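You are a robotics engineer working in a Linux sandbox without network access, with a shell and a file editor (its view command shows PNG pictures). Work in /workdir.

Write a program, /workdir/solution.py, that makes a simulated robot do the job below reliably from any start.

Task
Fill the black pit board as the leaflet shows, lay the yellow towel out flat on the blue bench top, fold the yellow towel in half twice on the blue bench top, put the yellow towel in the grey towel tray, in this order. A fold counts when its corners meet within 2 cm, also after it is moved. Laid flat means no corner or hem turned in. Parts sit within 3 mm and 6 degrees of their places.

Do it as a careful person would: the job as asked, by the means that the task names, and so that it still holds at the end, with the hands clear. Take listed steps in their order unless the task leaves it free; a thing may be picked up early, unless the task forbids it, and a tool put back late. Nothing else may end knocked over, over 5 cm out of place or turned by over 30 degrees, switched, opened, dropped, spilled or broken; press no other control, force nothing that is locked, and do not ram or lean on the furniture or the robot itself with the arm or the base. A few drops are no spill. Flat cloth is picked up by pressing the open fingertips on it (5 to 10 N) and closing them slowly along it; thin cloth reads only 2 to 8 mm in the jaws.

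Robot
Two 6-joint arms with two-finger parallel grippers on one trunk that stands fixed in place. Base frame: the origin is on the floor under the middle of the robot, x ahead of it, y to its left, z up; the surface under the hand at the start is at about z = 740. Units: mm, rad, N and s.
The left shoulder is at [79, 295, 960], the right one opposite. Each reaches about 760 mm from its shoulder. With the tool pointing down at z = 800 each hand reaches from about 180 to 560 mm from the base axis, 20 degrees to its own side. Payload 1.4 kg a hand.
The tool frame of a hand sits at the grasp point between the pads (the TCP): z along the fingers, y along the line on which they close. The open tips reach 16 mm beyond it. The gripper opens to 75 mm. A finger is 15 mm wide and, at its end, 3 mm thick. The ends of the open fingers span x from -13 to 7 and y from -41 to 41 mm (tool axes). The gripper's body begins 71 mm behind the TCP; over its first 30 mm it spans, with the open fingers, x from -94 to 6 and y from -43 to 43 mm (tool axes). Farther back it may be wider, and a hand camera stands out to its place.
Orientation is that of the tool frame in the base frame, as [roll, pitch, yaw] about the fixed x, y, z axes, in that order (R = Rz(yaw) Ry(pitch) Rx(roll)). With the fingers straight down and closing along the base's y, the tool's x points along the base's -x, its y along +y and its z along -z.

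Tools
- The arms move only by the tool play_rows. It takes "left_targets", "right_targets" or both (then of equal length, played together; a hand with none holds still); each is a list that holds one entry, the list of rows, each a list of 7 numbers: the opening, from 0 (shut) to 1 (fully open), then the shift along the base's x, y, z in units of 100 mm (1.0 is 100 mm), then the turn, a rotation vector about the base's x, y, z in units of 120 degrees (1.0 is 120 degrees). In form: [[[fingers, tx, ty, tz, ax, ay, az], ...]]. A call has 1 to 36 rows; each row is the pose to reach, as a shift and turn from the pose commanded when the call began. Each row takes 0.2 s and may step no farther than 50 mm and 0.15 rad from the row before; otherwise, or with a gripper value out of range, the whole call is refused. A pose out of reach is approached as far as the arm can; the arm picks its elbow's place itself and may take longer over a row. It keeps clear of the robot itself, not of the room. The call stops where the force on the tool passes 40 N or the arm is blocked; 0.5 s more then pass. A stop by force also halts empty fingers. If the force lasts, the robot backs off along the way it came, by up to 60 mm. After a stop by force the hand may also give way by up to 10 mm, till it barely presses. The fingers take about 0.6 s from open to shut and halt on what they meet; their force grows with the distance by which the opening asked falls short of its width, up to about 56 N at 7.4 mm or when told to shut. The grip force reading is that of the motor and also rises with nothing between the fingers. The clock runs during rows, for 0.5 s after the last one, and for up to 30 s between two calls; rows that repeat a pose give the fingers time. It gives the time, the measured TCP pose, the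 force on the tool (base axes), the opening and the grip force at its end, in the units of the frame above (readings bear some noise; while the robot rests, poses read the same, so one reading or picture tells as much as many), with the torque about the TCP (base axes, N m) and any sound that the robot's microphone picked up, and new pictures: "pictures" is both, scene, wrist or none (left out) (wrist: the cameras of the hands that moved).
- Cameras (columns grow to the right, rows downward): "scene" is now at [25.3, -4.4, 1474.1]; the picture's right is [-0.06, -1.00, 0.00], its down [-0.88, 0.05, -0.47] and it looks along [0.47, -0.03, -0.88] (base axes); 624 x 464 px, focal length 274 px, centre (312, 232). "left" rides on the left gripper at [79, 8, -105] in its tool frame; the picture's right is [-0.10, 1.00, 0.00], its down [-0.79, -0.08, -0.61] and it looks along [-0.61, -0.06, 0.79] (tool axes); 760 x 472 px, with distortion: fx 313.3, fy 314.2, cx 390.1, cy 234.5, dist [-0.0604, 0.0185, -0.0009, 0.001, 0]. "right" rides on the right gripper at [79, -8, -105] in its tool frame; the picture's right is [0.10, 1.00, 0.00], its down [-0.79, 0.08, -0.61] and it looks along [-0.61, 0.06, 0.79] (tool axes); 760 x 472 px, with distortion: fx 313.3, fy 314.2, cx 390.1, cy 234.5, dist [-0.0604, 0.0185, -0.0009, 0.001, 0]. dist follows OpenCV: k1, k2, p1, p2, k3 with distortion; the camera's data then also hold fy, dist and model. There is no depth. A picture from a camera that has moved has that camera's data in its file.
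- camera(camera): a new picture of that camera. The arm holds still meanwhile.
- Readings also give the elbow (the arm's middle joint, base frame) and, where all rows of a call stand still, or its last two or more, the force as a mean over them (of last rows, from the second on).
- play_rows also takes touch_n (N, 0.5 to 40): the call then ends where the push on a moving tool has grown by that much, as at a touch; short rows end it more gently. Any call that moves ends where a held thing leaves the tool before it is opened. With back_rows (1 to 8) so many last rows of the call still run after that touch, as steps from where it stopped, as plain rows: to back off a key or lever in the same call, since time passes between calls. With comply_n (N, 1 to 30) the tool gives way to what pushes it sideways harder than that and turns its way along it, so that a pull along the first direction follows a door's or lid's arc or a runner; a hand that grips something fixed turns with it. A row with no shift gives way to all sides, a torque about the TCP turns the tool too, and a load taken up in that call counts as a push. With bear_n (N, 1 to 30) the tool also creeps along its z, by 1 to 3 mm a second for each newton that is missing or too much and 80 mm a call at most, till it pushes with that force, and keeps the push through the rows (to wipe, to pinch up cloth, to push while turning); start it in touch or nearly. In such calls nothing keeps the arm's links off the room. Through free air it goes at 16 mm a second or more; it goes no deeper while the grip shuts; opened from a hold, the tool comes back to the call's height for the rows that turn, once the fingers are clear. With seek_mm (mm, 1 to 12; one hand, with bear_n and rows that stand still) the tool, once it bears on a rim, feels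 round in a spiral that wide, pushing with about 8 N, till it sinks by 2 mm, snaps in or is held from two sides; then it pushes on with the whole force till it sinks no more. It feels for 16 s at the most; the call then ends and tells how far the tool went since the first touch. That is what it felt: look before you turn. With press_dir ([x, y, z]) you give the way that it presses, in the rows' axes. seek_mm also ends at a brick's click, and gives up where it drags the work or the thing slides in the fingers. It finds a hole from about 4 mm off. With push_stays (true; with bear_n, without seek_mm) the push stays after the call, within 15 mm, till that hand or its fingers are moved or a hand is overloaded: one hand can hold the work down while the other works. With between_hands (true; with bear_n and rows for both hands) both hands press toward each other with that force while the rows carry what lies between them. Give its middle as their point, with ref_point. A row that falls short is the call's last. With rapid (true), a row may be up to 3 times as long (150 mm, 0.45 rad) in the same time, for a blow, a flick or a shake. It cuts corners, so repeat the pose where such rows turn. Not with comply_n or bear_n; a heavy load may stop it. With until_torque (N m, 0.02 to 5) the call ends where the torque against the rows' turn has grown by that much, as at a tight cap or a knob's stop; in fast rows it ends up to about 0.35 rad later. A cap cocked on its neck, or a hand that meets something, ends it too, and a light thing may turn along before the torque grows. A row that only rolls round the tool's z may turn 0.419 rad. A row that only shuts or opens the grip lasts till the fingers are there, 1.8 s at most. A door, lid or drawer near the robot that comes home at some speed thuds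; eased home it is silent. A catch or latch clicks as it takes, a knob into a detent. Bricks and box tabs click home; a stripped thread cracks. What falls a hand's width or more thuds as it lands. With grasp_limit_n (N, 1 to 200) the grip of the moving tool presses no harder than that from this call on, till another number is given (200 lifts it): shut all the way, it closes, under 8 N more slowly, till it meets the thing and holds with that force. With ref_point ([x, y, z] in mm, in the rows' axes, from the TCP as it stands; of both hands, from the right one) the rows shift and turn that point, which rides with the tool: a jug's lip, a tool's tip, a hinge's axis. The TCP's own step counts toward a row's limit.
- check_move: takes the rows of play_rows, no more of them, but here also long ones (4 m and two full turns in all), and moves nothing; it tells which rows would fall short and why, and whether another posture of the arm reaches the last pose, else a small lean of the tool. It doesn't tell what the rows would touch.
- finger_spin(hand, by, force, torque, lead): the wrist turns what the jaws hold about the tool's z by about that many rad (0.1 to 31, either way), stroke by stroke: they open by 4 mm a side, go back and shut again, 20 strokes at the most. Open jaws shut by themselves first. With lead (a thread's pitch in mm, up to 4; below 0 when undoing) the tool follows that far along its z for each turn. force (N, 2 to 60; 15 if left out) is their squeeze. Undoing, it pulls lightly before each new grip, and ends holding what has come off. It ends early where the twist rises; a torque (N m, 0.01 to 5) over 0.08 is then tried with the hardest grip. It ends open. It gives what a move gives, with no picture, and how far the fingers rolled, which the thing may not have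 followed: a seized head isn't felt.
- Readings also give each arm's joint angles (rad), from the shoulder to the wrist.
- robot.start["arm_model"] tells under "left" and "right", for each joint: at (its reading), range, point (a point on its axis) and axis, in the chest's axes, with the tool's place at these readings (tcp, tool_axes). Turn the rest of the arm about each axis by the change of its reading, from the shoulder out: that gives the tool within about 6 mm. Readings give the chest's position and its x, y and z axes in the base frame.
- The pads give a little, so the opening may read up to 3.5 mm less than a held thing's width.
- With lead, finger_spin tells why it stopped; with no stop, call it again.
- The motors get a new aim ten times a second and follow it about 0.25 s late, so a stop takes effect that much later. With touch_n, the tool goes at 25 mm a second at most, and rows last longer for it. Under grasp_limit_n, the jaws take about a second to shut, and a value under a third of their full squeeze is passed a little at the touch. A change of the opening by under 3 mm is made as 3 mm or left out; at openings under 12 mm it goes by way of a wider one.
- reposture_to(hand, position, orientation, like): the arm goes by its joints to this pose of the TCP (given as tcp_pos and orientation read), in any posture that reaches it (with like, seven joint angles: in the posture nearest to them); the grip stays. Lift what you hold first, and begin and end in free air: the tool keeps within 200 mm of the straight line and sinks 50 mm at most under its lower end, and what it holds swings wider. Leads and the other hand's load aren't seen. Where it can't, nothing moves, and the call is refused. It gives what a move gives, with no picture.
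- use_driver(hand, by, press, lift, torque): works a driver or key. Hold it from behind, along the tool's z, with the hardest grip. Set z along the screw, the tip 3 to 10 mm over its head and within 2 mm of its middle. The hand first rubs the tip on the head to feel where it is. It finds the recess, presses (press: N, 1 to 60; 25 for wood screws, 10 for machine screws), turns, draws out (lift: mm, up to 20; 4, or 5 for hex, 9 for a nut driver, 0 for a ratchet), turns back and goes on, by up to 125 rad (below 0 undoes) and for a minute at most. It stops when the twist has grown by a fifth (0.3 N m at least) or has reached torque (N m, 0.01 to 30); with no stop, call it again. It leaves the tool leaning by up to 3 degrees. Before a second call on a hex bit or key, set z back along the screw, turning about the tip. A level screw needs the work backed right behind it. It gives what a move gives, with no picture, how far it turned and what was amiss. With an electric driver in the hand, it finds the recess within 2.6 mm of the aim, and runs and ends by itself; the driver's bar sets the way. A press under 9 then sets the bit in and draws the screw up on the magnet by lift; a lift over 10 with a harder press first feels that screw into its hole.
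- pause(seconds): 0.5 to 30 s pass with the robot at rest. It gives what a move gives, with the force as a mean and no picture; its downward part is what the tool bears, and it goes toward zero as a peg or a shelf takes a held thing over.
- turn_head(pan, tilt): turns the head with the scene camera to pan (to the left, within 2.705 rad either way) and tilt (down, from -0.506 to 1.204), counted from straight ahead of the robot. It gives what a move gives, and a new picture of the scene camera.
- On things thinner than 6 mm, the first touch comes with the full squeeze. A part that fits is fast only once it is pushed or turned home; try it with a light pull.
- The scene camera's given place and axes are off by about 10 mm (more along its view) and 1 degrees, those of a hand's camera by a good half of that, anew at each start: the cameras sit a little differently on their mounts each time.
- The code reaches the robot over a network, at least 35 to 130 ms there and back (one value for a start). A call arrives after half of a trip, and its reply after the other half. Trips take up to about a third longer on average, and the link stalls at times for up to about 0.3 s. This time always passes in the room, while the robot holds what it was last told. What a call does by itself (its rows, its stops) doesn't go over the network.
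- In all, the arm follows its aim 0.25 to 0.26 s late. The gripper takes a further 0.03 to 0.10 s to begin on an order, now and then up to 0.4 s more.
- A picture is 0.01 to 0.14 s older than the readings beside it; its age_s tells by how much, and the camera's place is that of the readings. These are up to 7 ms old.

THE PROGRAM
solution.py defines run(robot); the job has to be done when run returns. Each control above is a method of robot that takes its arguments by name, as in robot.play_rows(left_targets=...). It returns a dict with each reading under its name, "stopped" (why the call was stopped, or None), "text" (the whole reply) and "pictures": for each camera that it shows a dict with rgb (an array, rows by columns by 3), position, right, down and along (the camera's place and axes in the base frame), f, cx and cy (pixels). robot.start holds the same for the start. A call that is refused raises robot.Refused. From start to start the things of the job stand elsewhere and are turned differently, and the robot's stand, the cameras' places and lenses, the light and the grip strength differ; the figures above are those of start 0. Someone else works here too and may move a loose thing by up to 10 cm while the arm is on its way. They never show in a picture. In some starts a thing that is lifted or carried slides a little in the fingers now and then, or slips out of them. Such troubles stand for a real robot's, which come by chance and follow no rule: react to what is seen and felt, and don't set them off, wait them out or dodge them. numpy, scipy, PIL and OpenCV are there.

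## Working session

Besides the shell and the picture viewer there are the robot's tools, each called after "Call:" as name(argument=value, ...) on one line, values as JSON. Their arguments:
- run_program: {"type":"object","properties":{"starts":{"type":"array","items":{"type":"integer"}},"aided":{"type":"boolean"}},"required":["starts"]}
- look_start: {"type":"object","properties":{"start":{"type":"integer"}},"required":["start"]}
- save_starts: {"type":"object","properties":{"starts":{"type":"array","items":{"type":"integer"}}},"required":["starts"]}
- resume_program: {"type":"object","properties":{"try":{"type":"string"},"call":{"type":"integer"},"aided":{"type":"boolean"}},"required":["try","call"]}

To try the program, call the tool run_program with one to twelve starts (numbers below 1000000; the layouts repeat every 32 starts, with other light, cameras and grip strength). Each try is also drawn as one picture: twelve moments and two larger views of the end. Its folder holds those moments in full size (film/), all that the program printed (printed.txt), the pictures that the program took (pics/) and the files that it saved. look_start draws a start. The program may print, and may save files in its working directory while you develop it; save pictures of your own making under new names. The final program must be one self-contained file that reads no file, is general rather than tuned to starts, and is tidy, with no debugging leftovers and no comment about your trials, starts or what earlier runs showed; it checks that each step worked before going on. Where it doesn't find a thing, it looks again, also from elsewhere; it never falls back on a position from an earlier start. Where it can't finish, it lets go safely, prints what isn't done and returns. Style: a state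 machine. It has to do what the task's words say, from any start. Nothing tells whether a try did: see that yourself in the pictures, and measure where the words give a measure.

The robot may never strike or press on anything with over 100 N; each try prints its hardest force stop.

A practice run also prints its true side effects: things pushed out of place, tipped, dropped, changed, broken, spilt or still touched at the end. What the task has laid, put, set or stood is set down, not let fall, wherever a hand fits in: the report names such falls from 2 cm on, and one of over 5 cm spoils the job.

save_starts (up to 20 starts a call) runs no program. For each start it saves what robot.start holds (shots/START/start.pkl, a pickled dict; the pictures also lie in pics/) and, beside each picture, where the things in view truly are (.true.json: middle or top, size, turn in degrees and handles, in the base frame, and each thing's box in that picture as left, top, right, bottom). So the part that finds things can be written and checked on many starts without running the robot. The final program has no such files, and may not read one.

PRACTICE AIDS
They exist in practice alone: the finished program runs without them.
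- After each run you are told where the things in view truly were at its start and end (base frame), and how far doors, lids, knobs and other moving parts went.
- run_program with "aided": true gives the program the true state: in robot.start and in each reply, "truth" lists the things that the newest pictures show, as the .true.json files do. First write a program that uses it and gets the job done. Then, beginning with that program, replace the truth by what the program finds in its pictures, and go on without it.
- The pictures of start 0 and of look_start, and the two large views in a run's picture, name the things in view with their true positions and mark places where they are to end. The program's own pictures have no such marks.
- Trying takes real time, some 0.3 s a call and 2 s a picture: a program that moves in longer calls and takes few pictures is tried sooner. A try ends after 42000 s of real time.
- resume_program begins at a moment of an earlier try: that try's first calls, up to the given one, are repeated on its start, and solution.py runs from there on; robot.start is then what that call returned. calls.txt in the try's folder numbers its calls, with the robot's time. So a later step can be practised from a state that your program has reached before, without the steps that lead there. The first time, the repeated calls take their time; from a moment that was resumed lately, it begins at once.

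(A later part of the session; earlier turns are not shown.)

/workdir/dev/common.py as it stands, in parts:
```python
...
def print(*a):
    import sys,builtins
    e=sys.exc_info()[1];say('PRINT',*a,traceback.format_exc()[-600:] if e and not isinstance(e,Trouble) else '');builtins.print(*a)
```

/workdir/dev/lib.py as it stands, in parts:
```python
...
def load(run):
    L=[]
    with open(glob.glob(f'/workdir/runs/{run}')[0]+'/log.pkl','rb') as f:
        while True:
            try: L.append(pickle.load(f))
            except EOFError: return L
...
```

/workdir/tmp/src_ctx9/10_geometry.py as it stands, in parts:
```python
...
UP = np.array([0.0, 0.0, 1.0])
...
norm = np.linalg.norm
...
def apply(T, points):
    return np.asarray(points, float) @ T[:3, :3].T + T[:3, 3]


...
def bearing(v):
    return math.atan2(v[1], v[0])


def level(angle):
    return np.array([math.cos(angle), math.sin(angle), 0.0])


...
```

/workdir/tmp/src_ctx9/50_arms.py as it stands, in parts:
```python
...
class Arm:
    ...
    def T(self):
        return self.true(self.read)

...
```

```bash
cd /workdir; cat src/70_parts.py
```

```text
# ---------------------------------------------------------------- handling the parts

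PAD = np.array([-1.5, 0.0, 9.5])
PLAY = 12.0
SQUEEZE = 45
LEANS = range(-20, 41, 10)


Style = collections.namedtuple("Style", "lean skew roll grip", defaults=(0, 0, 0))
Style.__doc__ = "How to take a part: the hand's lean, turn off the part's axis and roll about it; which grip of a pen."


def holding(point, heading, lean, floor=-math.inf, roll=0.0, width=0.0):
    """The tool pose with the pads at a point, or as near over it as the fingertips stay above a floor."""
    T = pose(point, rz(heading) @ rx(roll) @ ry(math.pi - lean)) @ pose(-PAD)
    lowest = apply(T, [[x, y * width / 2, 16.2] for x in (-5.5, 6.5) for y in (-1, 1)])[:, 2].min()
    return shifted(T, UP * max(0.0, floor - lowest))


def grasps(part, T, style):
    """Tool poses for taking a part that rests at T."""
    turn = part.spot(T)[1] + rad(style.skew)
    if isinstance(part, Pen):
        point = apply(T, [0, 0, part.grips[style.grip]])
        return [holding(point, turn, rad(style.lean), point[2] - part.width / 2 + 1.5, rad(style.roll), part.width)]
    headings = turn + np.radians(np.arange(90, 450, 60 if part.period < rad(90) else 20))
    return [holding(T[:3, 3], heading, rad(style.lean), T[2, 3] + part.flange + 2) for heading in headings]


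def makeshift_styles(part):
    """All ways to take a part just to move it, and what each costs."""
    if isinstance(part, Pen):
        styles = itertools.product((-15, 0, 15, 30), (0, 180), (0, -12, 12, -22, 22, -32, 32), (0, 1))
    else:
        styles = itertools.product(range(-45, 46, 5), (0, -15, 15, 30))
    styles = [Style(*style) for style in styles]
    return {s: abs(s.lean - 15) / 30 + abs(wrap(s.skew, 180)) / 15 + abs(s.roll) / 10 for s in styles}


def resting_hold(part, style):
    """A part's pose in the hand that has taken it off the bench."""
    T = part.at([0, 0], 0)
    return inv(grasps(part, T, style)[0]) @ T


def upright_hold(part, lean, side=1):
    """A part's pose in the hand that seats it. A pen is gripped across its clip's direction."""
    if isinstance(part, Pen):
        return inv(holding([0, 0, part.grips[1]], side * rad(90), rad(lean)))
    return resting_hold(part, Style(lean))


def hands_apart(part, giving, taking):
    """The gap between two hands that hold one part so."""
    return gap_between(*(placed(inv(hold), hand_balls(part.width + 2 * PLAY)) for hold in (giving, taking)))


def fitting_styles(part, leans):
    """The ways to take a part after which it can be seated with one of these leans, and what each costs."""
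    if isinstance(part, Ring):
        return {Style(lean): cost for lean, cost in leans.items()}
    styles = {}
    for style in [Style(lean, skew) for lean in LEANS for skew in (0, 180)]:
        gaps = {lean: hands_apart(part, resting_hold(part, style), upright_hold(part, lean)) for lean in leans}
        styles[style] = abs(style.lean - 15) / 20 + min(leans[lean] + crowding(gaps[lean]) for lean in leans)
    return styles


class Handler:
    """Takes the parts off the bench and seats them on the board."""

    def __init__(self, mover):
        self.mover, self.rig, self.scene, self.arms = mover, mover.rig, mover.scene, mover.arms

    def handiest(self, arm, choices, clearance, width, rise):
        """The best of some (cost, tool pose, ...) choices that the arm can come down to from `rise` above."""

        def tightness(choice):
            return crowding(min(clearance(shifted(choice[1], UP * z), width, True, False) for z in (0, rise / 2, rise)))

        choices = [(c[0] + max(strain(arm, c[1]), strain(arm, shifted(c[1], UP * rise))), *c[1:]) for c in choices]
        return least_costly(choices, tightness)

    def seating(self, arm, part, hold):
        """The best (cost, tool pose, the part's pose on the board) for a part that is held so, or None."""
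        board, choices = self.scene.board, []
        taken = [other.seat[:3, 3] for other in self.scene.seated()]
        for seat, turn in itertools.product(part.seats, range(0, 360, 15)):
            if all(norm(seat - other) > 10 for other in taken):
                place = pose(seat, rz(rad(turn)))
                unlike = isinstance(part, Ring) and abs(wrap(rad(turn), part.period)) > 0.01
                far_first = 8 - norm(apply(board.T, seat) - shoulder(arm.hand)) / 100
                choices.append((0.8 * unlike + far_first, board.T @ place @ inv(hold), place))
        return self.handiest(arm, choices, self.mover.room(arm, part, other=False), part.width + 9, part.depth + 22)

    def seating_leans(self, part):
        """The arm that is to seat a part, and what each lean of its hand costs there."""
        for arm in self.by_nearness(self.scene.board.middle()):
            seatings = {lean: self.seating(arm, part, upright_hold(part, lean)) for lean in LEANS}
            costs = {lean: best[0] + abs(lean - 15) / 20 for lean, best in seatings.items() if best}
            if costs:
                return arm, costs
        raise Trouble(f"the place of the {part.name} is out of reach")

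    def by_nearness(self, point):
        return sorted(self.arms.values(), key=lambda arm: norm(point - shoulder(arm.hand)))

    def best_grasp(self, arm, part, styles, T=None, but=()):
        """The best (cost, tool pose, style) for taking a part, given what each style costs later, or None."""
        choices = [
            (cost + arm.distance(G) / 6, G, style)
            for style, cost in styles.items()
            for G in grasps(part, part.T if T is None else T, style)
        ]
        return self.handiest(arm, choices, self.mover.room(arm, part, *but, other=False), part.width + PLAY, 40)

    def is_covered(self, part):
        """Whether the towel lies on a part, or so near it that the fingers would catch the cloth."""

        def can_take(*but):
            return any(self.best_grasp(arm, part, makeshift_styles(part), but=but) for arm in self.arms.values())

        return self.scene.covers(part) or not can_take() and can_take(self.scene.heap)

    def recognise(self, view, part, close=False):
        """Update a resting part's pose from a hand's picture; tells whether it was seen."""
        fit = resting_fit(view.among(self.scene.things(part)), part, part.T)
        if not close and (fit.share < 0.75 or fit.count < 30):
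            other = self.scene.find(view, part, part.spot()[0], least=0.45)
            fit = other if other and other.share > fit.share else fit
        if fit.share < 0.4 or fit.count < 25:
            return False
        part.T = fit.T
        return True

    def confirm(self, part, first):
        """Get a close look at a resting part, with a certain arm if that can; tells whether it is there."""
        for arm, distances in ((first, (230, 280, 340)), (first, (400, 330, 460)), (self.mover.other(first), (300, 400))):
            view = self.mover.look_at(arm, part.middle(), distances)
            if view and self.recognise(view, part):
                return True
        part.T = None
        return False

    def locate(self, part, first):
        """Tells whether a part rests where it was seen or, failing that, anywhere else on the bench."""
        if part.T is not None and self.confirm(part, first):
            return True
        middle = self.scene.bench.T[1, 3]
        spots = [np.array([x, middle + y, BENCH]) for x in (200, 520) for y in (420, 140, -140, -420)]
        for spot in sorted(spots, key=lambda spot: abs(spot[1] - first.T[1, 3]) + spot[0]):
            view = self.mover.look_at(self.by_nearness(spot)[0], spot, (380, 320, 460))
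            fit = view and self.scene.find(view, part, least=0.45)
            if fit:
                part.T = fit.T
                if self.confirm(part, first):
                    return True
        return False

    def inspect(self, part, first):
        if not self.locate(part, first):
            raise Trouble(f"the {part.name} is nowhere to be seen")

    def picker(self, part):
        """The arm that is to take a part off the bench; a pen changes hands before it is seated."""
        seater = self.seating_leans(part)[0]
        return self.mover.other(seater) if isinstance(part, Pen) else seater

    def fetch(self, part):
        """Get a part that has been located into the hand that is to seat it; gives that arm."""
        (seater, leans), picker = self.seating_leans(part), self.picker(part)
        styles = fitting_styles(part, leans)
        if not self.best_grasp(picker, part, styles):
            self.bring_nearer(part, picker, styles)
        self.pick(picker, part, styles)
        if picker.width > part.width + 1.5:
            raise Trouble(f"the {part.name} does not sit square in the jaws")
        if picker is not seater:
            self.hand_over(picker, seater, leans)
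        return seater

    def bring_nearer(self, part, picker, styles):
        """Move a part to where it can be taken in one of the styles."""
        anyhow = makeshift_styles(part)
        for arm in self.by_nearness(part.middle()):
            if self.best_grasp(arm, part, anyhow):
                self.pick(arm, part, anyhow)
                self.put_aside(arm, lambda T: self.best_grasp(picker, part, styles, T))
                return self.inspect(part, picker)
        raise Trouble(f"the {part.name} cannot be taken where it lies")

    def hover(self, arm, part, styles):
        """Get over a resting part and see that it is still there; gives the pose for taking it."""
        for _ in range(4):
            best = self.best_grasp(arm, part, styles)
            if not best:
                raise Trouble(f"the {part.name} cannot be taken where it lies")
            self.mover.travel(arm, shifted(best[1], UP * 40), margin=20)
            if self.recognise(self.rig.hand_view(arm), part, close=True):
                grasp = min(grasps(part, part.T, best[2]), key=lambda G: strides(G, best[1]))
                if norm(grasp[:3, 3] - best[1][:3, 3]) < 16 and strides(grasp, best[1]) < 4.5:
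                    return grasp
            else:
                self.inspect(part, arm)
        raise Trouble(f"the {part.name} does not keep still")

    def pick(self, arm, part, styles):
        """Take a part off the bench in one of the styles."""
        arm.opening = part.width + PLAY + 8
        grasp = self.hover(arm, part, styles)
        arm.opening = part.width + PLAY
        self.rig.settle({arm: shifted(grasp, UP * 22)}, tries=1)
        self.rig.settle({arm: shifted(grasp, UP * 6)}, tries=1, speed=0.3)
        self.rig.settle({arm: grasp}, within=1.5, tries=2, speed=0.2)
        self.take(arm, part)
        self.rig.lift([arm], 25)
        self.check_hold(arm)

    def take(self, arm, part):
        """Shut the jaws on a part, which they set square between them."""
        self.rig.grip({arm: 0}, grasp_limit_n=SQUEEZE)
        hold = inv(arm.T) @ part.T
        axis = hold[:3, 2]
        hold = pose(hold[:3, 3], rotm(np.cross(axis, unit(axis * [1, 0, 1]))) @ hold[:3, :3])
        gripped = apply(hold, [0, 0, (PAD - hold[:3, 3]) @ hold[:3, 2]])
        arm.held, arm.hold = part, shifted(hold, [0, -gripped[1], 0])
        self.check_hold(arm)

    def check_hold(self, arm):
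        part = arm.held
        part.T = arm.T @ arm.hold
        if not part.width - 5 < arm.width < part.width + 6.5:
            arm.held, part.T = None, part.at(*part.spot())
            raise Trouble(f"the {part.name} is not in the jaws")

    def refit_hold(self, arm, view):
        """Measure how the part sits in the jaws."""
        part, fits = arm.held, []
        view, pad = view.among(self.scene.things(part)), arm.T @ pose(PAD)
        solids = [moved(solid, pose(-PAD) @ arm.hold) for solid in part.solids]
        for shift, tip in ((0, 0), (5, 0), (0, 8), (0, -8)):
            T = pad @ pose([0, 0, shift], ry(rad(tip)))
            fits.append(Fit([view], solids, T, [3, 0.5, 3, 1, 5, 1], pad, (14, 8, 5, 3, 2), BENCH_BLUE))
            if fits[-1].share > 0.8:
                break
        best = max(fits, key=lambda fit: fit.count)
        if best.share > 0.5 and best.count > 25:
            arm.hold = inv(arm.T) @ best.T @ pose(-PAD) @ arm.hold
        self.check_hold(arm)

    def meeting(self, giver, taker, leans):
        """The best (cost, giver's pose, taker's pose, taker's hold) for passing a pen on, low over the bench."""
        part, choices = giver.held, []
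        backs = {giver: pose([0, 0, -50]), taker: pose([0, 0, -part.clear - 12])}
        holds = [(cost, upright_hold(part, lean, side)) for lean, cost in leans.items() for side in (1, -1)]
        holds = [(cost + crowding(hands_apart(part, giver.hold, hold), 1.0), hold) for cost, hold in holds]
        turns = Rotation.random(1500, random_state=0).as_matrix()
        turns = turns[turns[:, 2, 2] < 0.2]
        places = itertools.cycle(itertools.product((300, 370), (-120, -40, 40), (830, 870, 930, 1000)))
        for R, place in zip(turns, places):
            G = pose(place, R)
            own = strain(giver, G) + (place[2] - 830) / 60 + giver.distance(G) / 8
            for cost, hold in sorted(holds, key=lambda entry: entry[0])[:4] if own < 10 else ():
                T = G @ giver.hold @ inv(hold)
                apart = strain(taker, T @ backs[taker]) + strain(giver, G @ backs[giver])
                choices.append((own + cost + max(strain(taker, T), apart), G, T, hold))
        rooms = {arm: self.mover.room(arm, other=False) for arm in (giver, taker)}

        def tightness(choice):
            G, T, wide = choice[1], choice[2], part.width + 2 * PLAY
            around = [rooms[a](P @ back, wide) for a, P in ((giver, G), (taker, T)) for back in (pose(), backs[a])]
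            arms = gap_between(giver.balls(G, wide, False), taker.balls(T, wide))
            return crowding(min(around) - 12) + crowding(arms, 1.0)

        return least_costly(choices, tightness)

    def hand_over(self, giver, taker, leans):
        """Pass a pen to the other hand, which takes it from its upper end."""
        part = giver.held
        self.refit_hold(giver, self.rig.hand_view(giver))
        best = self.meeting(giver, taker, leans)
        if not best:
            raise Trouble(f"the hands cannot meet to pass the {part.name}")
        hold, taker.opening = best[3], part.width + 2 * PLAY
        self.mover.travel(giver, best[1], margin=20)
        self.refit_hold(giver, self.rig.hand_view(giver))
        self.mover.travel(taker, part.T @ inv(hold) @ pose([0, 0, -part.clear - 12]), margin=20)
        for back in (part.clear - 25, 20, 0):
            self.check_hold(giver)
            view = self.rig.hand_view(taker).among(self.scene.things(part) + gripper(giver.T, giver.width))
            guess = slide(view, part.solids, [part.T], 30, BENCH_BLUE)[:1] or [(0, part.T)]
            fit = Fit([view], part.solids, guess[0][1], [4, 4, 4, 1.5, 1.5, 1.5], part.T, behind=BENCH_BLUE)
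            part.T = fit.T if fit.share > 0.5 and fit.count > 25 else part.T
            self.rig.settle({taker: part.T @ inv(hold) @ pose([0, 0, -back])}, 1.5, 1 if back else 2, 0.3)
        self.take(taker, part)
        self.rig.grip({giver: part.width + 2 * PLAY}, grasp_limit_n=200)
        giver.held = None
        self.rig.straight({giver: giver.T @ pose([0, 0, -50])}, 0.5)
        self.check_hold(taker)
        self.mover.step_aside(giver)

    def lower(self, arm, goal):
        """Let the held part down in steps, as the soft joints lag; gives how far above the goal it stays."""
        for _ in range(8):
            height = arm.T[2, 3] - goal[2, 3]
            if height < 1.5 or arm.force[2] > 5:
                break
            self.rig.settle({arm: shifted(goal, UP * max(height - 14, -1.5))}, tries=1, speed=0.2)
        return arm.T[2, 3] - goal[2, 3]

    def let_go(self, arm, rise):
        part, arm.held = arm.held, None
        self.rig.grip({arm: part.width + 9}, grasp_limit_n=200)
        self.rig.settle({arm: shifted(arm.T, UP * rise)}, within=10, tries=2)

    def put_aside(self, arm, suits=lambda T: True):
        """Set the part in the jaws down on a free spot of the bench; a pen as flat as the hand allows."""
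        part, choices = arm.held, []
        low, high = self.scene.bounds()
        slants = (0, 20, 40, 60) if isinstance(part, Pen) else (0,)
        for x, y, turn, slant in itertools.product(range(250, 480, 45), range(-280, 281, 70), range(0, 360, 30), slants):
            if x > low[0] + part.radius + 15 and low[1] + 100 < y < high[1] - 100:
                T = part.at([x, y], rad(turn))
                if isinstance(part, Pen):
                    T = T @ pose(R=ry(rad(-slant)) @ rz(-bearing(arm.hold[2, :2])))
                choices.append((abs(x - 340) / 100 + abs(y) / 150 + slant / 2, T @ inv(arm.hold), T))
        clearance, things = self.mover.room(arm, other=False), self.scene.obstacles(part)

        def tightness(choice):
            room = min(clearance(choice[1], part.width + 9, True, False), gap(placed(choice[2], part.balls), things) - 25)
            return crowding(room) if room < 3 or suits(choice[2]) else math.inf

        choices = [(c + max(strain(arm, G), strain(arm, shifted(G, UP * 40))), G, T) for c, G, T in choices]
        best = least_costly(choices, tightness)
        if not best:
            raise Trouble(f"there is no free spot for the {part.name}")
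        self.mover.travel(arm, shifted(best[1], UP * 25), margin=20)
        self.lower(arm, best[1])
        part.T = part.at(*part.spot(best[2]))
        self.let_go(arm, 50)

    def sight_seat(self, arm):
        """Look at the board and at the part in the jaws, in one picture; tells whether the board was seen."""
        view = self.rig.hand_view(arm)
        self.check_hold(arm)
        fit = self.mover.refit_board(view, reach=0) or self.mover.refit_board(view, reach=50)
        if fit:
            self.scene.board.T = fit.T
        if isinstance(arm.held, Ring):
            self.refit_hold(arm, view)
        return fit is not None

    def over_seat(self, arm, place, height):
        return self.scene.board.T @ shifted(place, UP * height) @ inv(arm.hold)

    def approach_seat(self, arm):
        """Carry the part in the jaws to above its place, wherever the board is by then; gives that place."""
        part, board = arm.held, self.scene.board
        for _ in range(4):
            best = self.seating(arm, part, arm.hold)
            if not best:
                raise Trouble(f"the {part.name} cannot be seated as it is held")
            self.mover.travel(arm, self.over_seat(arm, best[2], part.depth + 40), margin=20)
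            if not self.sight_seat(arm):
                self.mover.find_board(arm)
            elif norm(part.T[:2, 3] - (board.T @ best[2])[:2, 3]) < 20:
                return best[2]
        raise Trouble("the board does not keep still")

    def insert(self, arm, place, feel):
        """Line the part up over its place and let it down, feeling round if need be; tells whether it went home."""
        part = arm.held
        for height in (14, 9, 7, 7, 7):
            self.rig.settle({arm: self.over_seat(arm, place, part.depth + height)}, tries=1, speed=0.35)
            if not self.sight_seat(arm):
                return False
            miss = (inv(self.scene.board.T @ place) @ part.T)[:3, 3] - UP * part.depth
            if norm(miss[:2]) < 1.0 and miss[2] < 13:
                break
        home = self.over_seat(arm, place, 0)
        if self.lower(arm, home) > part.leeway and feel:
            self.rig.press([arm], 6, 2, seek_mm=5)
            self.rig.ease_off(arm)
            self.lower(arm, home)
        self.check_hold(arm)
        return arm.T[2, 3] - home[2, 3] < part.leeway

    def seat(self, arm):
        """Set the part in the jaws on its peg or into its tube, and let go.

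        A pen is seen end on, so its slant in the jaws is unsure: each attempt allows for another.
        """
        part, hold = arm.held, arm.hold
        for attempt, slant in enumerate((0, 2.3, -2.3, 4.6, -4.6)):
            if isinstance(part, Pen):
                arm.hold = pose(PAD, ry(rad(slant))) @ pose(-PAD) @ hold
            place = self.approach_seat(arm)
            if self.insert(arm, place, attempt > 0 and isinstance(part, Ring)):
                part.seat = place
                return self.let_go(arm, part.clear)
            self.rig.lift([arm], part.depth + 20)
        raise Trouble(f"the {part.name} did not go home")

    def at_home(self, view, part):
        """How much of a seated part's outline shows where it should; None if too little of it is in sight."""
        view = view.among(self.scene.things(part))
        crisp = [solid for solid in part.solids if not solid.shiny]
        fit = Fit([view], crisp, part.T, [1, 1, 1, 2, 2, 20], reaches=(4, 3, 2), behind=BENCH_BLUE)
        return fit.share if len(fit.edges[0][3]) > 14 else None

    def astray(self, parts):
        """Those of the parts, thought seated, that no view of the board shows in their places."""
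        board, doubts = self.scene.board, {part: [] for part in parts}
        arm = self.by_nearness(board.middle())[0]
        self.mover.find_board(arm)
        seen_from = []
        for T in self.mover.viewpoints(arm, board.middle(), (260, 320, 380), margin=50):
            if doubts and len(seen_from) < 4 and all(strides(T, other) > 4 for other in seen_from):
                seen_from.append(T)
                self.mover.travel(arm, T)
                view = self.rig.hand_view(arm)
                fit = self.mover.refit_board(view)
                if fit:
                    board.T = fit.T
                    shares = {part: self.at_home(view, part) for part in doubts}
                    doubts = {part: doubts[part] + [s] * (s is not None) for part, s in shares.items() if (s or 0) < 0.4}
        return [part for part, shares in doubts.items() if len(shares) > 1]
```

```bash
cd /workdir; cat runs/036_start347/log.txt | cut -c1-220 | head -80; cat tmp/t3.py
```

```text
  25   5.9 #7 get_ready 
  89  30.7 #19 calib right [1.5 2.8 1.2 2.1] [ 5.2 -2.9 -0.2] [562.3 479.6 740. ] ['valve tool']
 156  56.3 #32 calib left [4.8 5.5 3.6 3.2 2.5 4.6] [ 9.4 -2.5  0.2] [562.3 479.6 740. ] ['valve tool']
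 175  63.6 #35 locate ('red wheel nut', array([562., 339., 748.]), [561.0, 338.0, 750.0])
 198  71.1 #42 pick l w35.2 hold [ 3.3 -0.  24.7] tilt -19.8
 219  76.0 #44 sight_seat (True, 'l w35.0 hold [ 3.4  0.3 31.1] tilt -25.8', array([-78.9,  40.8,  77.2]))
 226  77.2 #46 sight_seat (True, 'l w35.0 hold [ 3.4  0.4 31.1] tilt -25.6', array([-86.2,  42.9,  49.2]))
 231  78.1 #48 sight_seat (True, 'l w35.0 hold [ 3.5  0.4 30.9] tilt -26.0', array([-84.7,  40. ,  49.2]))
 243  81.3 #51 lower (np.float64(-0.0), array([-1. , -0.9,  1.2]))
 252  83.7 #54 seat ('red wheel nut', (array([-0.7, -0. , 10. ]), 0, [562.0, 479.0, 763.0], 2.0), np.float64(0.97), [('red', np.float64(0.9))])
 263  87.1 #56 locate ('red wheel nut', array([379., 325., 748.]), [382.0, 325.0, 750.0])
 287  95.1 #63 pick TROUBLE the red wheel nut is not in the jaws
 287  95.1 #63 seat_part TROUBLE the red wheel nut is not in the jaws
 287  95.1 #63 PRINT Setback: the red wheel nut is not in the jaws. 
 302  99.7 #66 recover 
 320 106.5 #68 locate ('red wheel nut', array([360., 331., 748.]), [362.0, 330.0, 750.0])
 343 114.0 #75 pick l w35.4 hold [ 1.   0.  23.9] tilt -10.2
 364 118.8 #77 sight_seat (True, 'l w35.4 hold [ 2.3  0.3 23.5] tilt -12.5', array([-81.5, -39.8,  83.5]))
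 370 119.9 #79 sight_seat (True, 'l w35.4 hold [ 2.6  0.4 22.8] tilt -12.8', array([-84.6, -37.5,  55.6]))
 375 120.9 #81 sight_seat (True, 'l w35.4 hold [ 2.8  0.4 21.7] tilt -11.9', array([-84.1, -41.3,  47.1]))
 379 121.9 #83 sight_seat (True, 'l w35.4 hold [ 2.7  0.5 22. ] tilt -12.0', array([-84.1, -44.6,  43.6]))
 385 123.1 #85 sight_seat (True, 'l w35.2 hold [ 2.7  0.5 21.7] tilt -11.6', array([-84.4, -39.7,  42.3]))
 399 126.2 #88 lower (np.float64(1.4), array([ 0.3, -1.1,  2.8]))
 411 128.6 #91 seat ('red wheel nut', (array([-0.4,  0.9, 10. ]), 0, [562.0, 479.0, 763.0], 2.0), np.float64(0.96), [('red', np.float64(0.84)), ('red', np.float64(1.0))])
 419 131.2 #93 locate ('blue wheel nut', array([290., 586., 750.]), [291.0, 585.0, 750.0])
 449 141.3 #101 pick l w35.2 hold [ 9.5  0.  21.5] tilt -40.2
 465 145.0 #103 sight_seat (True, 'l w35.2 hold [ 5.  -0.5 21.1] tilt -44.4', array([ 84.6, -35.2,  86.1]))
 473 146.6 #105 sight_seat (True, 'l w35.2 hold [ 4.7 -0.5 21.9] tilt -44.5', array([ 82.8, -37.8,  45.4]))
 478 147.6 #107 sight_seat (True, 'l w35.2 hold [ 4.4 -0.5 22.6] tilt -44.7', array([ 84.6, -39.1,  45.5]))
 483 148.6 #109 sight_seat (True, 'l w35.2 hold [ 3.8 -0.5 23.5] tilt -44.2', array([ 85. , -39.6,  44.8]))
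 489 149.8 #111 sight_seat (True, 'l w35.4 hold [ 3.5 -0.4 24.2] tilt -44.3', array([ 83.9, -39.9,  44.9]))
 508 154.2 #115 lower (np.float64(22.7), array([-2.1, -0.5,  6. ]))
 516 155.6 #116 seat TROUBLE the blue wheel nut cannot be seated as it is held
 516 155.6 #116 seat_part TROUBLE the blue wheel nut cannot be seated as it is held
 516 155.6 #116 PRINT Setback: the blue wheel nut cannot be seated as it is held. 
 558 168.1 #122 lower (np.float64(1.4), array([-2.5,  0.2,  4.8]))
 564 171.3 #125 put_aside 
 577 176.0 #128 recover 
 591 182.5 #130 locate ('blue wheel nut', array([306., 468., 749.]), [308.0, 467.0, 750.0])
 607 189.9 #136 pick TROUBLE the blue wheel nut is not in the jaws
 607 189.9 #136 seat_part TROUBLE the blue wheel nut is not in the jaws
 607 189.9 #136 PRINT Setback: the blue wheel nut is not in the jaws. 
 621 195.5 #139 recover 
 635 201.7 #141 locate ('blue wheel nut', array([305., 471., 749.]), [307.0, 470.0, 750.0])
 663 211.0 #149 pick l w35.2 hold [10.3  0.  22.6] tilt -40.5
 684 215.1 #151 sight_seat (True, 'l w35.2 hold [10.4  0.3 21. ] tilt -41.1', array([ 82.7, -38.7,  82.1]))
 690 216.2 #153 sight_seat (True, 'l w35.2 hold [ 9.5  0.5 22.9] tilt -41.2', array([ 86.2, -39.2,  55. ]))
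 695 217.2 #155 sight_seat (True, 'l w35.2 hold [ 9.6  0.5 23.1] tilt -40.9', array([ 85.2, -41. ,  46.3]))
 699 218.1 #157 sight_seat (True, 'l w35.2 hold [ 9.6  0.5 22.9] tilt -41.1', array([ 83.4, -41.3,  44.6]))
 704 219.1 #159 sight_seat (True, 'l w35.2 hold [ 9.5  0.5 22.7] tilt -40.5', array([ 83.5, -39.7,  45.3]))
 716 222.0 #162 lower (np.float64(0.4), array([ 1. ,  0.8, -0.7]))
 724 224.4 #165 seat ('blue wheel nut', (array([-0.4, -0.9, 10. ]), 0, [562.0, 479.0, 763.0], 2.0), np.float64(0.95), [('red', None), ('red', None), ('blu', np.float64(0.79))])
 731 228.3 #167 locate ('blue wheel nut', array([302.,  61., 749.]), [307.0, 58.0, 750.0])
 746 236.9 #174 pick TROUBLE the blue wheel nut is not in the jaws
 746 236.9 #174 seat_part TROUBLE the blue wheel nut is not in the jaws
 746 236.9 #174 PRINT Setback: the blue wheel nut is not in the jaws. 
 758 242.5 #177 recover 
 768 249.3 #179 locate ('blue wheel nut', array([302.,  59., 749.]), [307.0, 57.0, 750.0])
 783 257.8 #186 pick TROUBLE the blue wheel nut is not in the jaws
 783 257.8 #186 seat_part TROUBLE the blue wheel nut is not in the jaws
 783 257.8 #186 PRINT Setback: the blue wheel nut is not in the jaws. 
 795 263.0 #189 recover 
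 804 269.4 #191 locate ('blue wheel nut', array([302.,  60., 749.]), [306.0, 59.0, 750.0])
 819 277.5 #197 pick TROUBLE the blue wheel nut is not in the jaws
 819 277.5 #197 seat_part TROUBLE the blue wheel nut is not in the jaws
 819 277.5 #197 PRINT Setback: the blue wheel nut is not in the jaws. 
 834 283.2 #200 recover 
 847 289.7 #202 locate ('blue wheel nut', array([302.,  60., 749.]), [307.0, 59.0, 750.0])
 871 299.2 #209 pick TROUBLE the blue wheel nut is not in the jaws
 871 299.2 #209 seat_part TROUBLE the blue wheel nut is not in the jaws
 871 299.2 #209 PRINT Setback: the blue wheel nut is not in the jaws. 
 887 304.8 #212 recover 
 902 311.3 #214 locate ('blue wheel nut', array([303.,  60., 749.]), [307.0, 58.0, 750.0])
 924 320.2 #221 pick TROUBLE the blue wheel nut is not in the jaws
 924 320.2 #221 seat_part TROUBLE the blue wheel nut is not in the jaws
 924 320.2 #221 PRINT Setback: the blue wheel nut is not in the jaws. 
 934 325.2 #223 PRINT Not done: the blue wheel nut is not on the board; the socket is not on the board; the valve tool is not on the board; the paint marker is not on the board; the pressure tester is not on the board; t
exec(open('/workdir/dev/lib.py').read())
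import re
def dists(h,T):
    F=frames(h,angles_for(h,T));b=placed(T,HAND_BALLS);base,elbow=F[0][:3,3],F[1][:3,3]
    up=np.array([[*(base+s*(elbow-base)),0] for s in np.linspace(0,1,9)]);col=np.array([[*at_height(base-20*level(angles_for(h,T)[0]),z),0] for z in np.linspace(870,base[2],6)])
    return gap_between(b,up),gap_between(b,col),b[-1,:3].round().astype(int).tolist()
seen=set();ok=[]
for s in sorted(glob.glob('runs/03[0-9]*')+glob.glob('runs/01[2-6]*')):
    if not os.path.exists(s+'/log.pkl'): continue
    L=load(os.path.basename(s))
    for n,(c,k,r,st) in enumerate(L):
        t=[l for l in r.get('text','').split('\n') if "robot's body" in l]
        for h in SIDE:
            if h+'_targets' in k:
                T=read_pose(r,h)
                if t and t[0].startswith(h):
                    key=(s,tuple((T[:3,3]/10).round()))
                    if key not in seen: seen.add(key);d=dists(h,T);print(s[5:],n+1,h[0],T[:3,3].round(),'up %.0f col %.0f'%d[:2],d[2],re.search(r'by (\S+) mm',t[0])[1])
                elif T[0,3]<330 and not t: ok.append(dists(h,T))
ok.sort(key=lambda d:min(d[:2]));print([(round(d[0]),round(d[1])) for d in ok[:25]])
```

```bash
cd /workdir; cat > tmp/t4.py <<'E'
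exec(open('/workdir/dev/lib.py').read())
L=load('036_start347')
def sty(T):
    h=bearing(np.cross(T[:3,1],UP));return '%d/%d/%d'%(round(math.degrees(h)),round(math.degrees(math.asin(T[:3,2]@level(h)))),round(math.degrees(math.asin(T[2,1]))))
for rng in (range(58,64),range(131,137),range(168,175),range(181,187),range(216,222)):
  for n in rng:
    c,k,r,st=L[n-1];T=st['left']['T']
    t=[(x['centre'],x['tilt'],x['yaw']) for x in r.get('truth',[]) if 'nut' in x['name'] and norm(np.array(x['centre'])-T[:3,3])<90]
    print(n,c[:4],apply(T,[-1.5,0,9.5]).round(1),sty(T),r.get('left_gripper_width'),r.get('left_ft_force'),r.get('stopped'),t)
  print()
E
python tmp/t4.py; grep -n "class Ring" -A32 src/40_models.py
```

```text
58 came [379.3 324.6 791.9] 58/10/0 None None None [([382.0, 325.0, 750.0], 0, 88.0)]
59 play [381.6 328.4 779.2] 58/10/0 48.0 [-0.7, 0.7, 1.1] None [([382.0, 325.0, 750.0], 0, 88.0)]
60 play [380.1 327.2 758.7] 58/10/0 48.0 [-0.2, -0.8, 0.6] None [([382.0, 325.0, 750.0], 0, 88.0)]
61 play [379.3 326.3 752.4] 58/10/0 48.0 [0.0, 0.4, 0.4] None [([382.0, 325.0, 750.0], 0, 88.0), ([315.0, 260.0, 761.0], 0, 84.0)]
62 play [381.1 327.2 753.5] 58/10/0 35.2 [0.3, 0.7, 3.1] None [([383.0, 325.0, 750.0], 0, 88.0)]
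63 play [376.1 326.5 772.6] 58/10/1 27.9 [-0.4, -0.1, -0.4] None [([370.0, 327.0, 758.0], 25, 86.0), ([315.0, 260.0, 761.0], 0, 84.0)]

131 play [305.1 467.6 797.8] 114/40/0 56.1 [-1.3, -0.3, 0.0] None [([308.0, 467.0, 750.0], 0, -95.0)]
132 came [305.1 467.6 797.8] 114/40/0 None None None [([308.0, 467.0, 750.0], 0, -95.0)]
133 play [304.4 469.9 777.2] 117/40/1 48.2 [-1.5, -0.1, -0.2] None [([308.0, 467.0, 750.0], 0, -95.0)]
134 play [304.  470.7 762.1] 117/40/0 48.2 [0.8, -0.5, -0.2] None [([308.0, 467.0, 750.0], 0, -95.0)]
135 play [303.1 470.3 754.6] 117/40/0 48.2 [-0.7, 0.0, 0.4] None [([308.0, 467.0, 750.0], 0, -95.0)]
136 play [303.5 470.4 754.4] 117/40/0 43.1 [-0.2, 0.0, 0.8] None [([307.0, 470.0, 750.0], 0, -106.0)]

168 play [302.1  60.9 798.6] -123/40/0 56.1 [-0.2, -0.1, 0.3] None [([307.0, 58.0, 750.0], 0, 30.0)]
169 came [302.1  60.9 798.6] -123/40/0 None None None [([307.0, 58.0, 750.0], 0, 30.0)]
170 play [302.2  56.  776.9] -116/40/1 48.2 [1.3, -0.2, 0.0] None [([307.0, 58.0, 750.0], 0, 30.0)]
171 play [298.8  59.2 757.2] -116/40/0 48.2 [-0.9, 0.2, 0.7] None [([307.0, 58.0, 750.0], 0, 30.0)]
172 play [299.8  58.1 754.3] -117/40/0 48.2 [-0.7, 0.2, 1.2] None [([308.0, 58.0, 750.0], 0, 30.0)]
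173 play [299.6  57.5 752. ] -117/40/0 48.2 [0.2, 0.1, 0.4] None [([308.0, 58.0, 750.0], 0, 30.0)]
174 play [299.9  57.  752. ] -117/40/0 44.7 [-0.7, 0.5, 0.2] None [([308.0, 57.0, 750.0], 0, 30.0)]

181 came [301.7  59.8 795.5] -121/40/0 None None None [([307.0, 57.0, 750.0], 0, 30.0)]
182 play [300.7  56.3 775.1] -114/40/0 47.7 [-0.4, 0.6, 0.8] None [([307.0, 57.0, 750.0], 0, 30.0)]
183 play [298.3  56.  758.9] -113/40/0 47.7 [-1.1, 0.3, 0.7] None [([307.0, 57.0, 750.0], 0, 30.0)]
184 play [297.7  56.5 751.3] -113/40/0 47.7 [-1.5, 0.0, 0.6] None [([307.0, 57.0, 750.0], 0, 29.0)]
185 play [298.1  57.2 751.9] -113/40/0 47.7 [0.1, -0.3, 0.4] None [([307.0, 57.0, 750.0], 0, 29.0)]
186 play [298.1  57.7 752. ] -113/40/0 44.0 [-0.5, -0.1, 0.3] None [([306.0, 58.0, 750.0], 0, 29.0)]

216 came [301.6  57.  795.6] -120/39/0 None None None [([307.0, 58.0, 750.0], 0, 29.0)]
217 play [299.9  58.2 773.6] -111/40/0 48.0 [-0.4, -0.4, 1.5] None [([307.0, 58.0, 750.0], 0, 29.0)]
218 play [299.8  58.7 760.3] -110/40/0 48.0 [0.7, -0.3, -0.7] None [([307.0, 58.0, 750.0], 0, 29.0)]
219 play [298.7  58.8 751.1] -110/40/0 48.0 [-1.5, -0.2, -0.2] None [([307.0, 58.0, 750.0], 0, 29.0)]
220 play [298.7  57.9 751.4] -110/40/0 48.0 [0.2, 0.2, -0.1] None [([307.0, 58.0, 750.0], 0, 29.0)]
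221 play [299.2  57.4 751.4] -110/40/0 43.1 [0.2, 0.1, 1.3] None [([307.0, 57.0, 750.0], 0, 26.0)]

131:class Ring(Thing):
132-    """A nut or the socket: it goes over a peg and is held from above, clear of its flange."""
133-
134-    leeway = 6  # how far above its seat it may be let go
135-
136-    def __init__(self, name, solids, period, width, flange, pegs, peg_top):
137-        super().__init__(name, solids, period)
138-        self.width, self.flange, self.depth, self.clear = width, flange, peg_top - PLATE, 50
139-        self.seats, self.seat = [np.array([x, y, PLATE]) for x, y in pegs], None
140-        centres = rings([(self.radius - 10, 10), (width / 2 - 8, self.height - 10)], 8)
141-        self.balls = np.c_[centres, np.full(16, 10)]
142-
143-
144-class Pen(Thing):
145-    """A tool that stands in a tube; its z runs from its lower to its upper end, past two places to hold it."""
146-
147-    leeway = 14
148-
149-    def __init__(self, name, solids, width, grips, tube):
150-        self.length = max(solid.high[2] for solid in solids)
151-        super().__init__(name, solids, 360, pose([-self.length / 2, 0, width / 2], ry(rad(90))))
152-        self.width, self.grips, self.depth = width, grips, TUBE_TOP - PLATE
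153-        self.clear = self.length - grips[1] + 22
154-        self.seats, self.seat = [np.array([tube, 42, PLATE])], None
155-        self.balls = np.array([[0, 0, z, width / 2] for z in np.linspace(width / 2, self.length - 6, 12)])
156-
157-
158-def kit():
159-    """The loose parts in the order of the leaflet."""
160-    nuts = [
161-        Ring(f"{name} wheel nut", nut_solids(colour), 60, 36, 5, [(x, -40), (x, 40)], PEG_TOP)
162-        for name, colour, x in (("red", RED, -84), ("blue", BLUE, 84))
163-        for _ in range(2)
```

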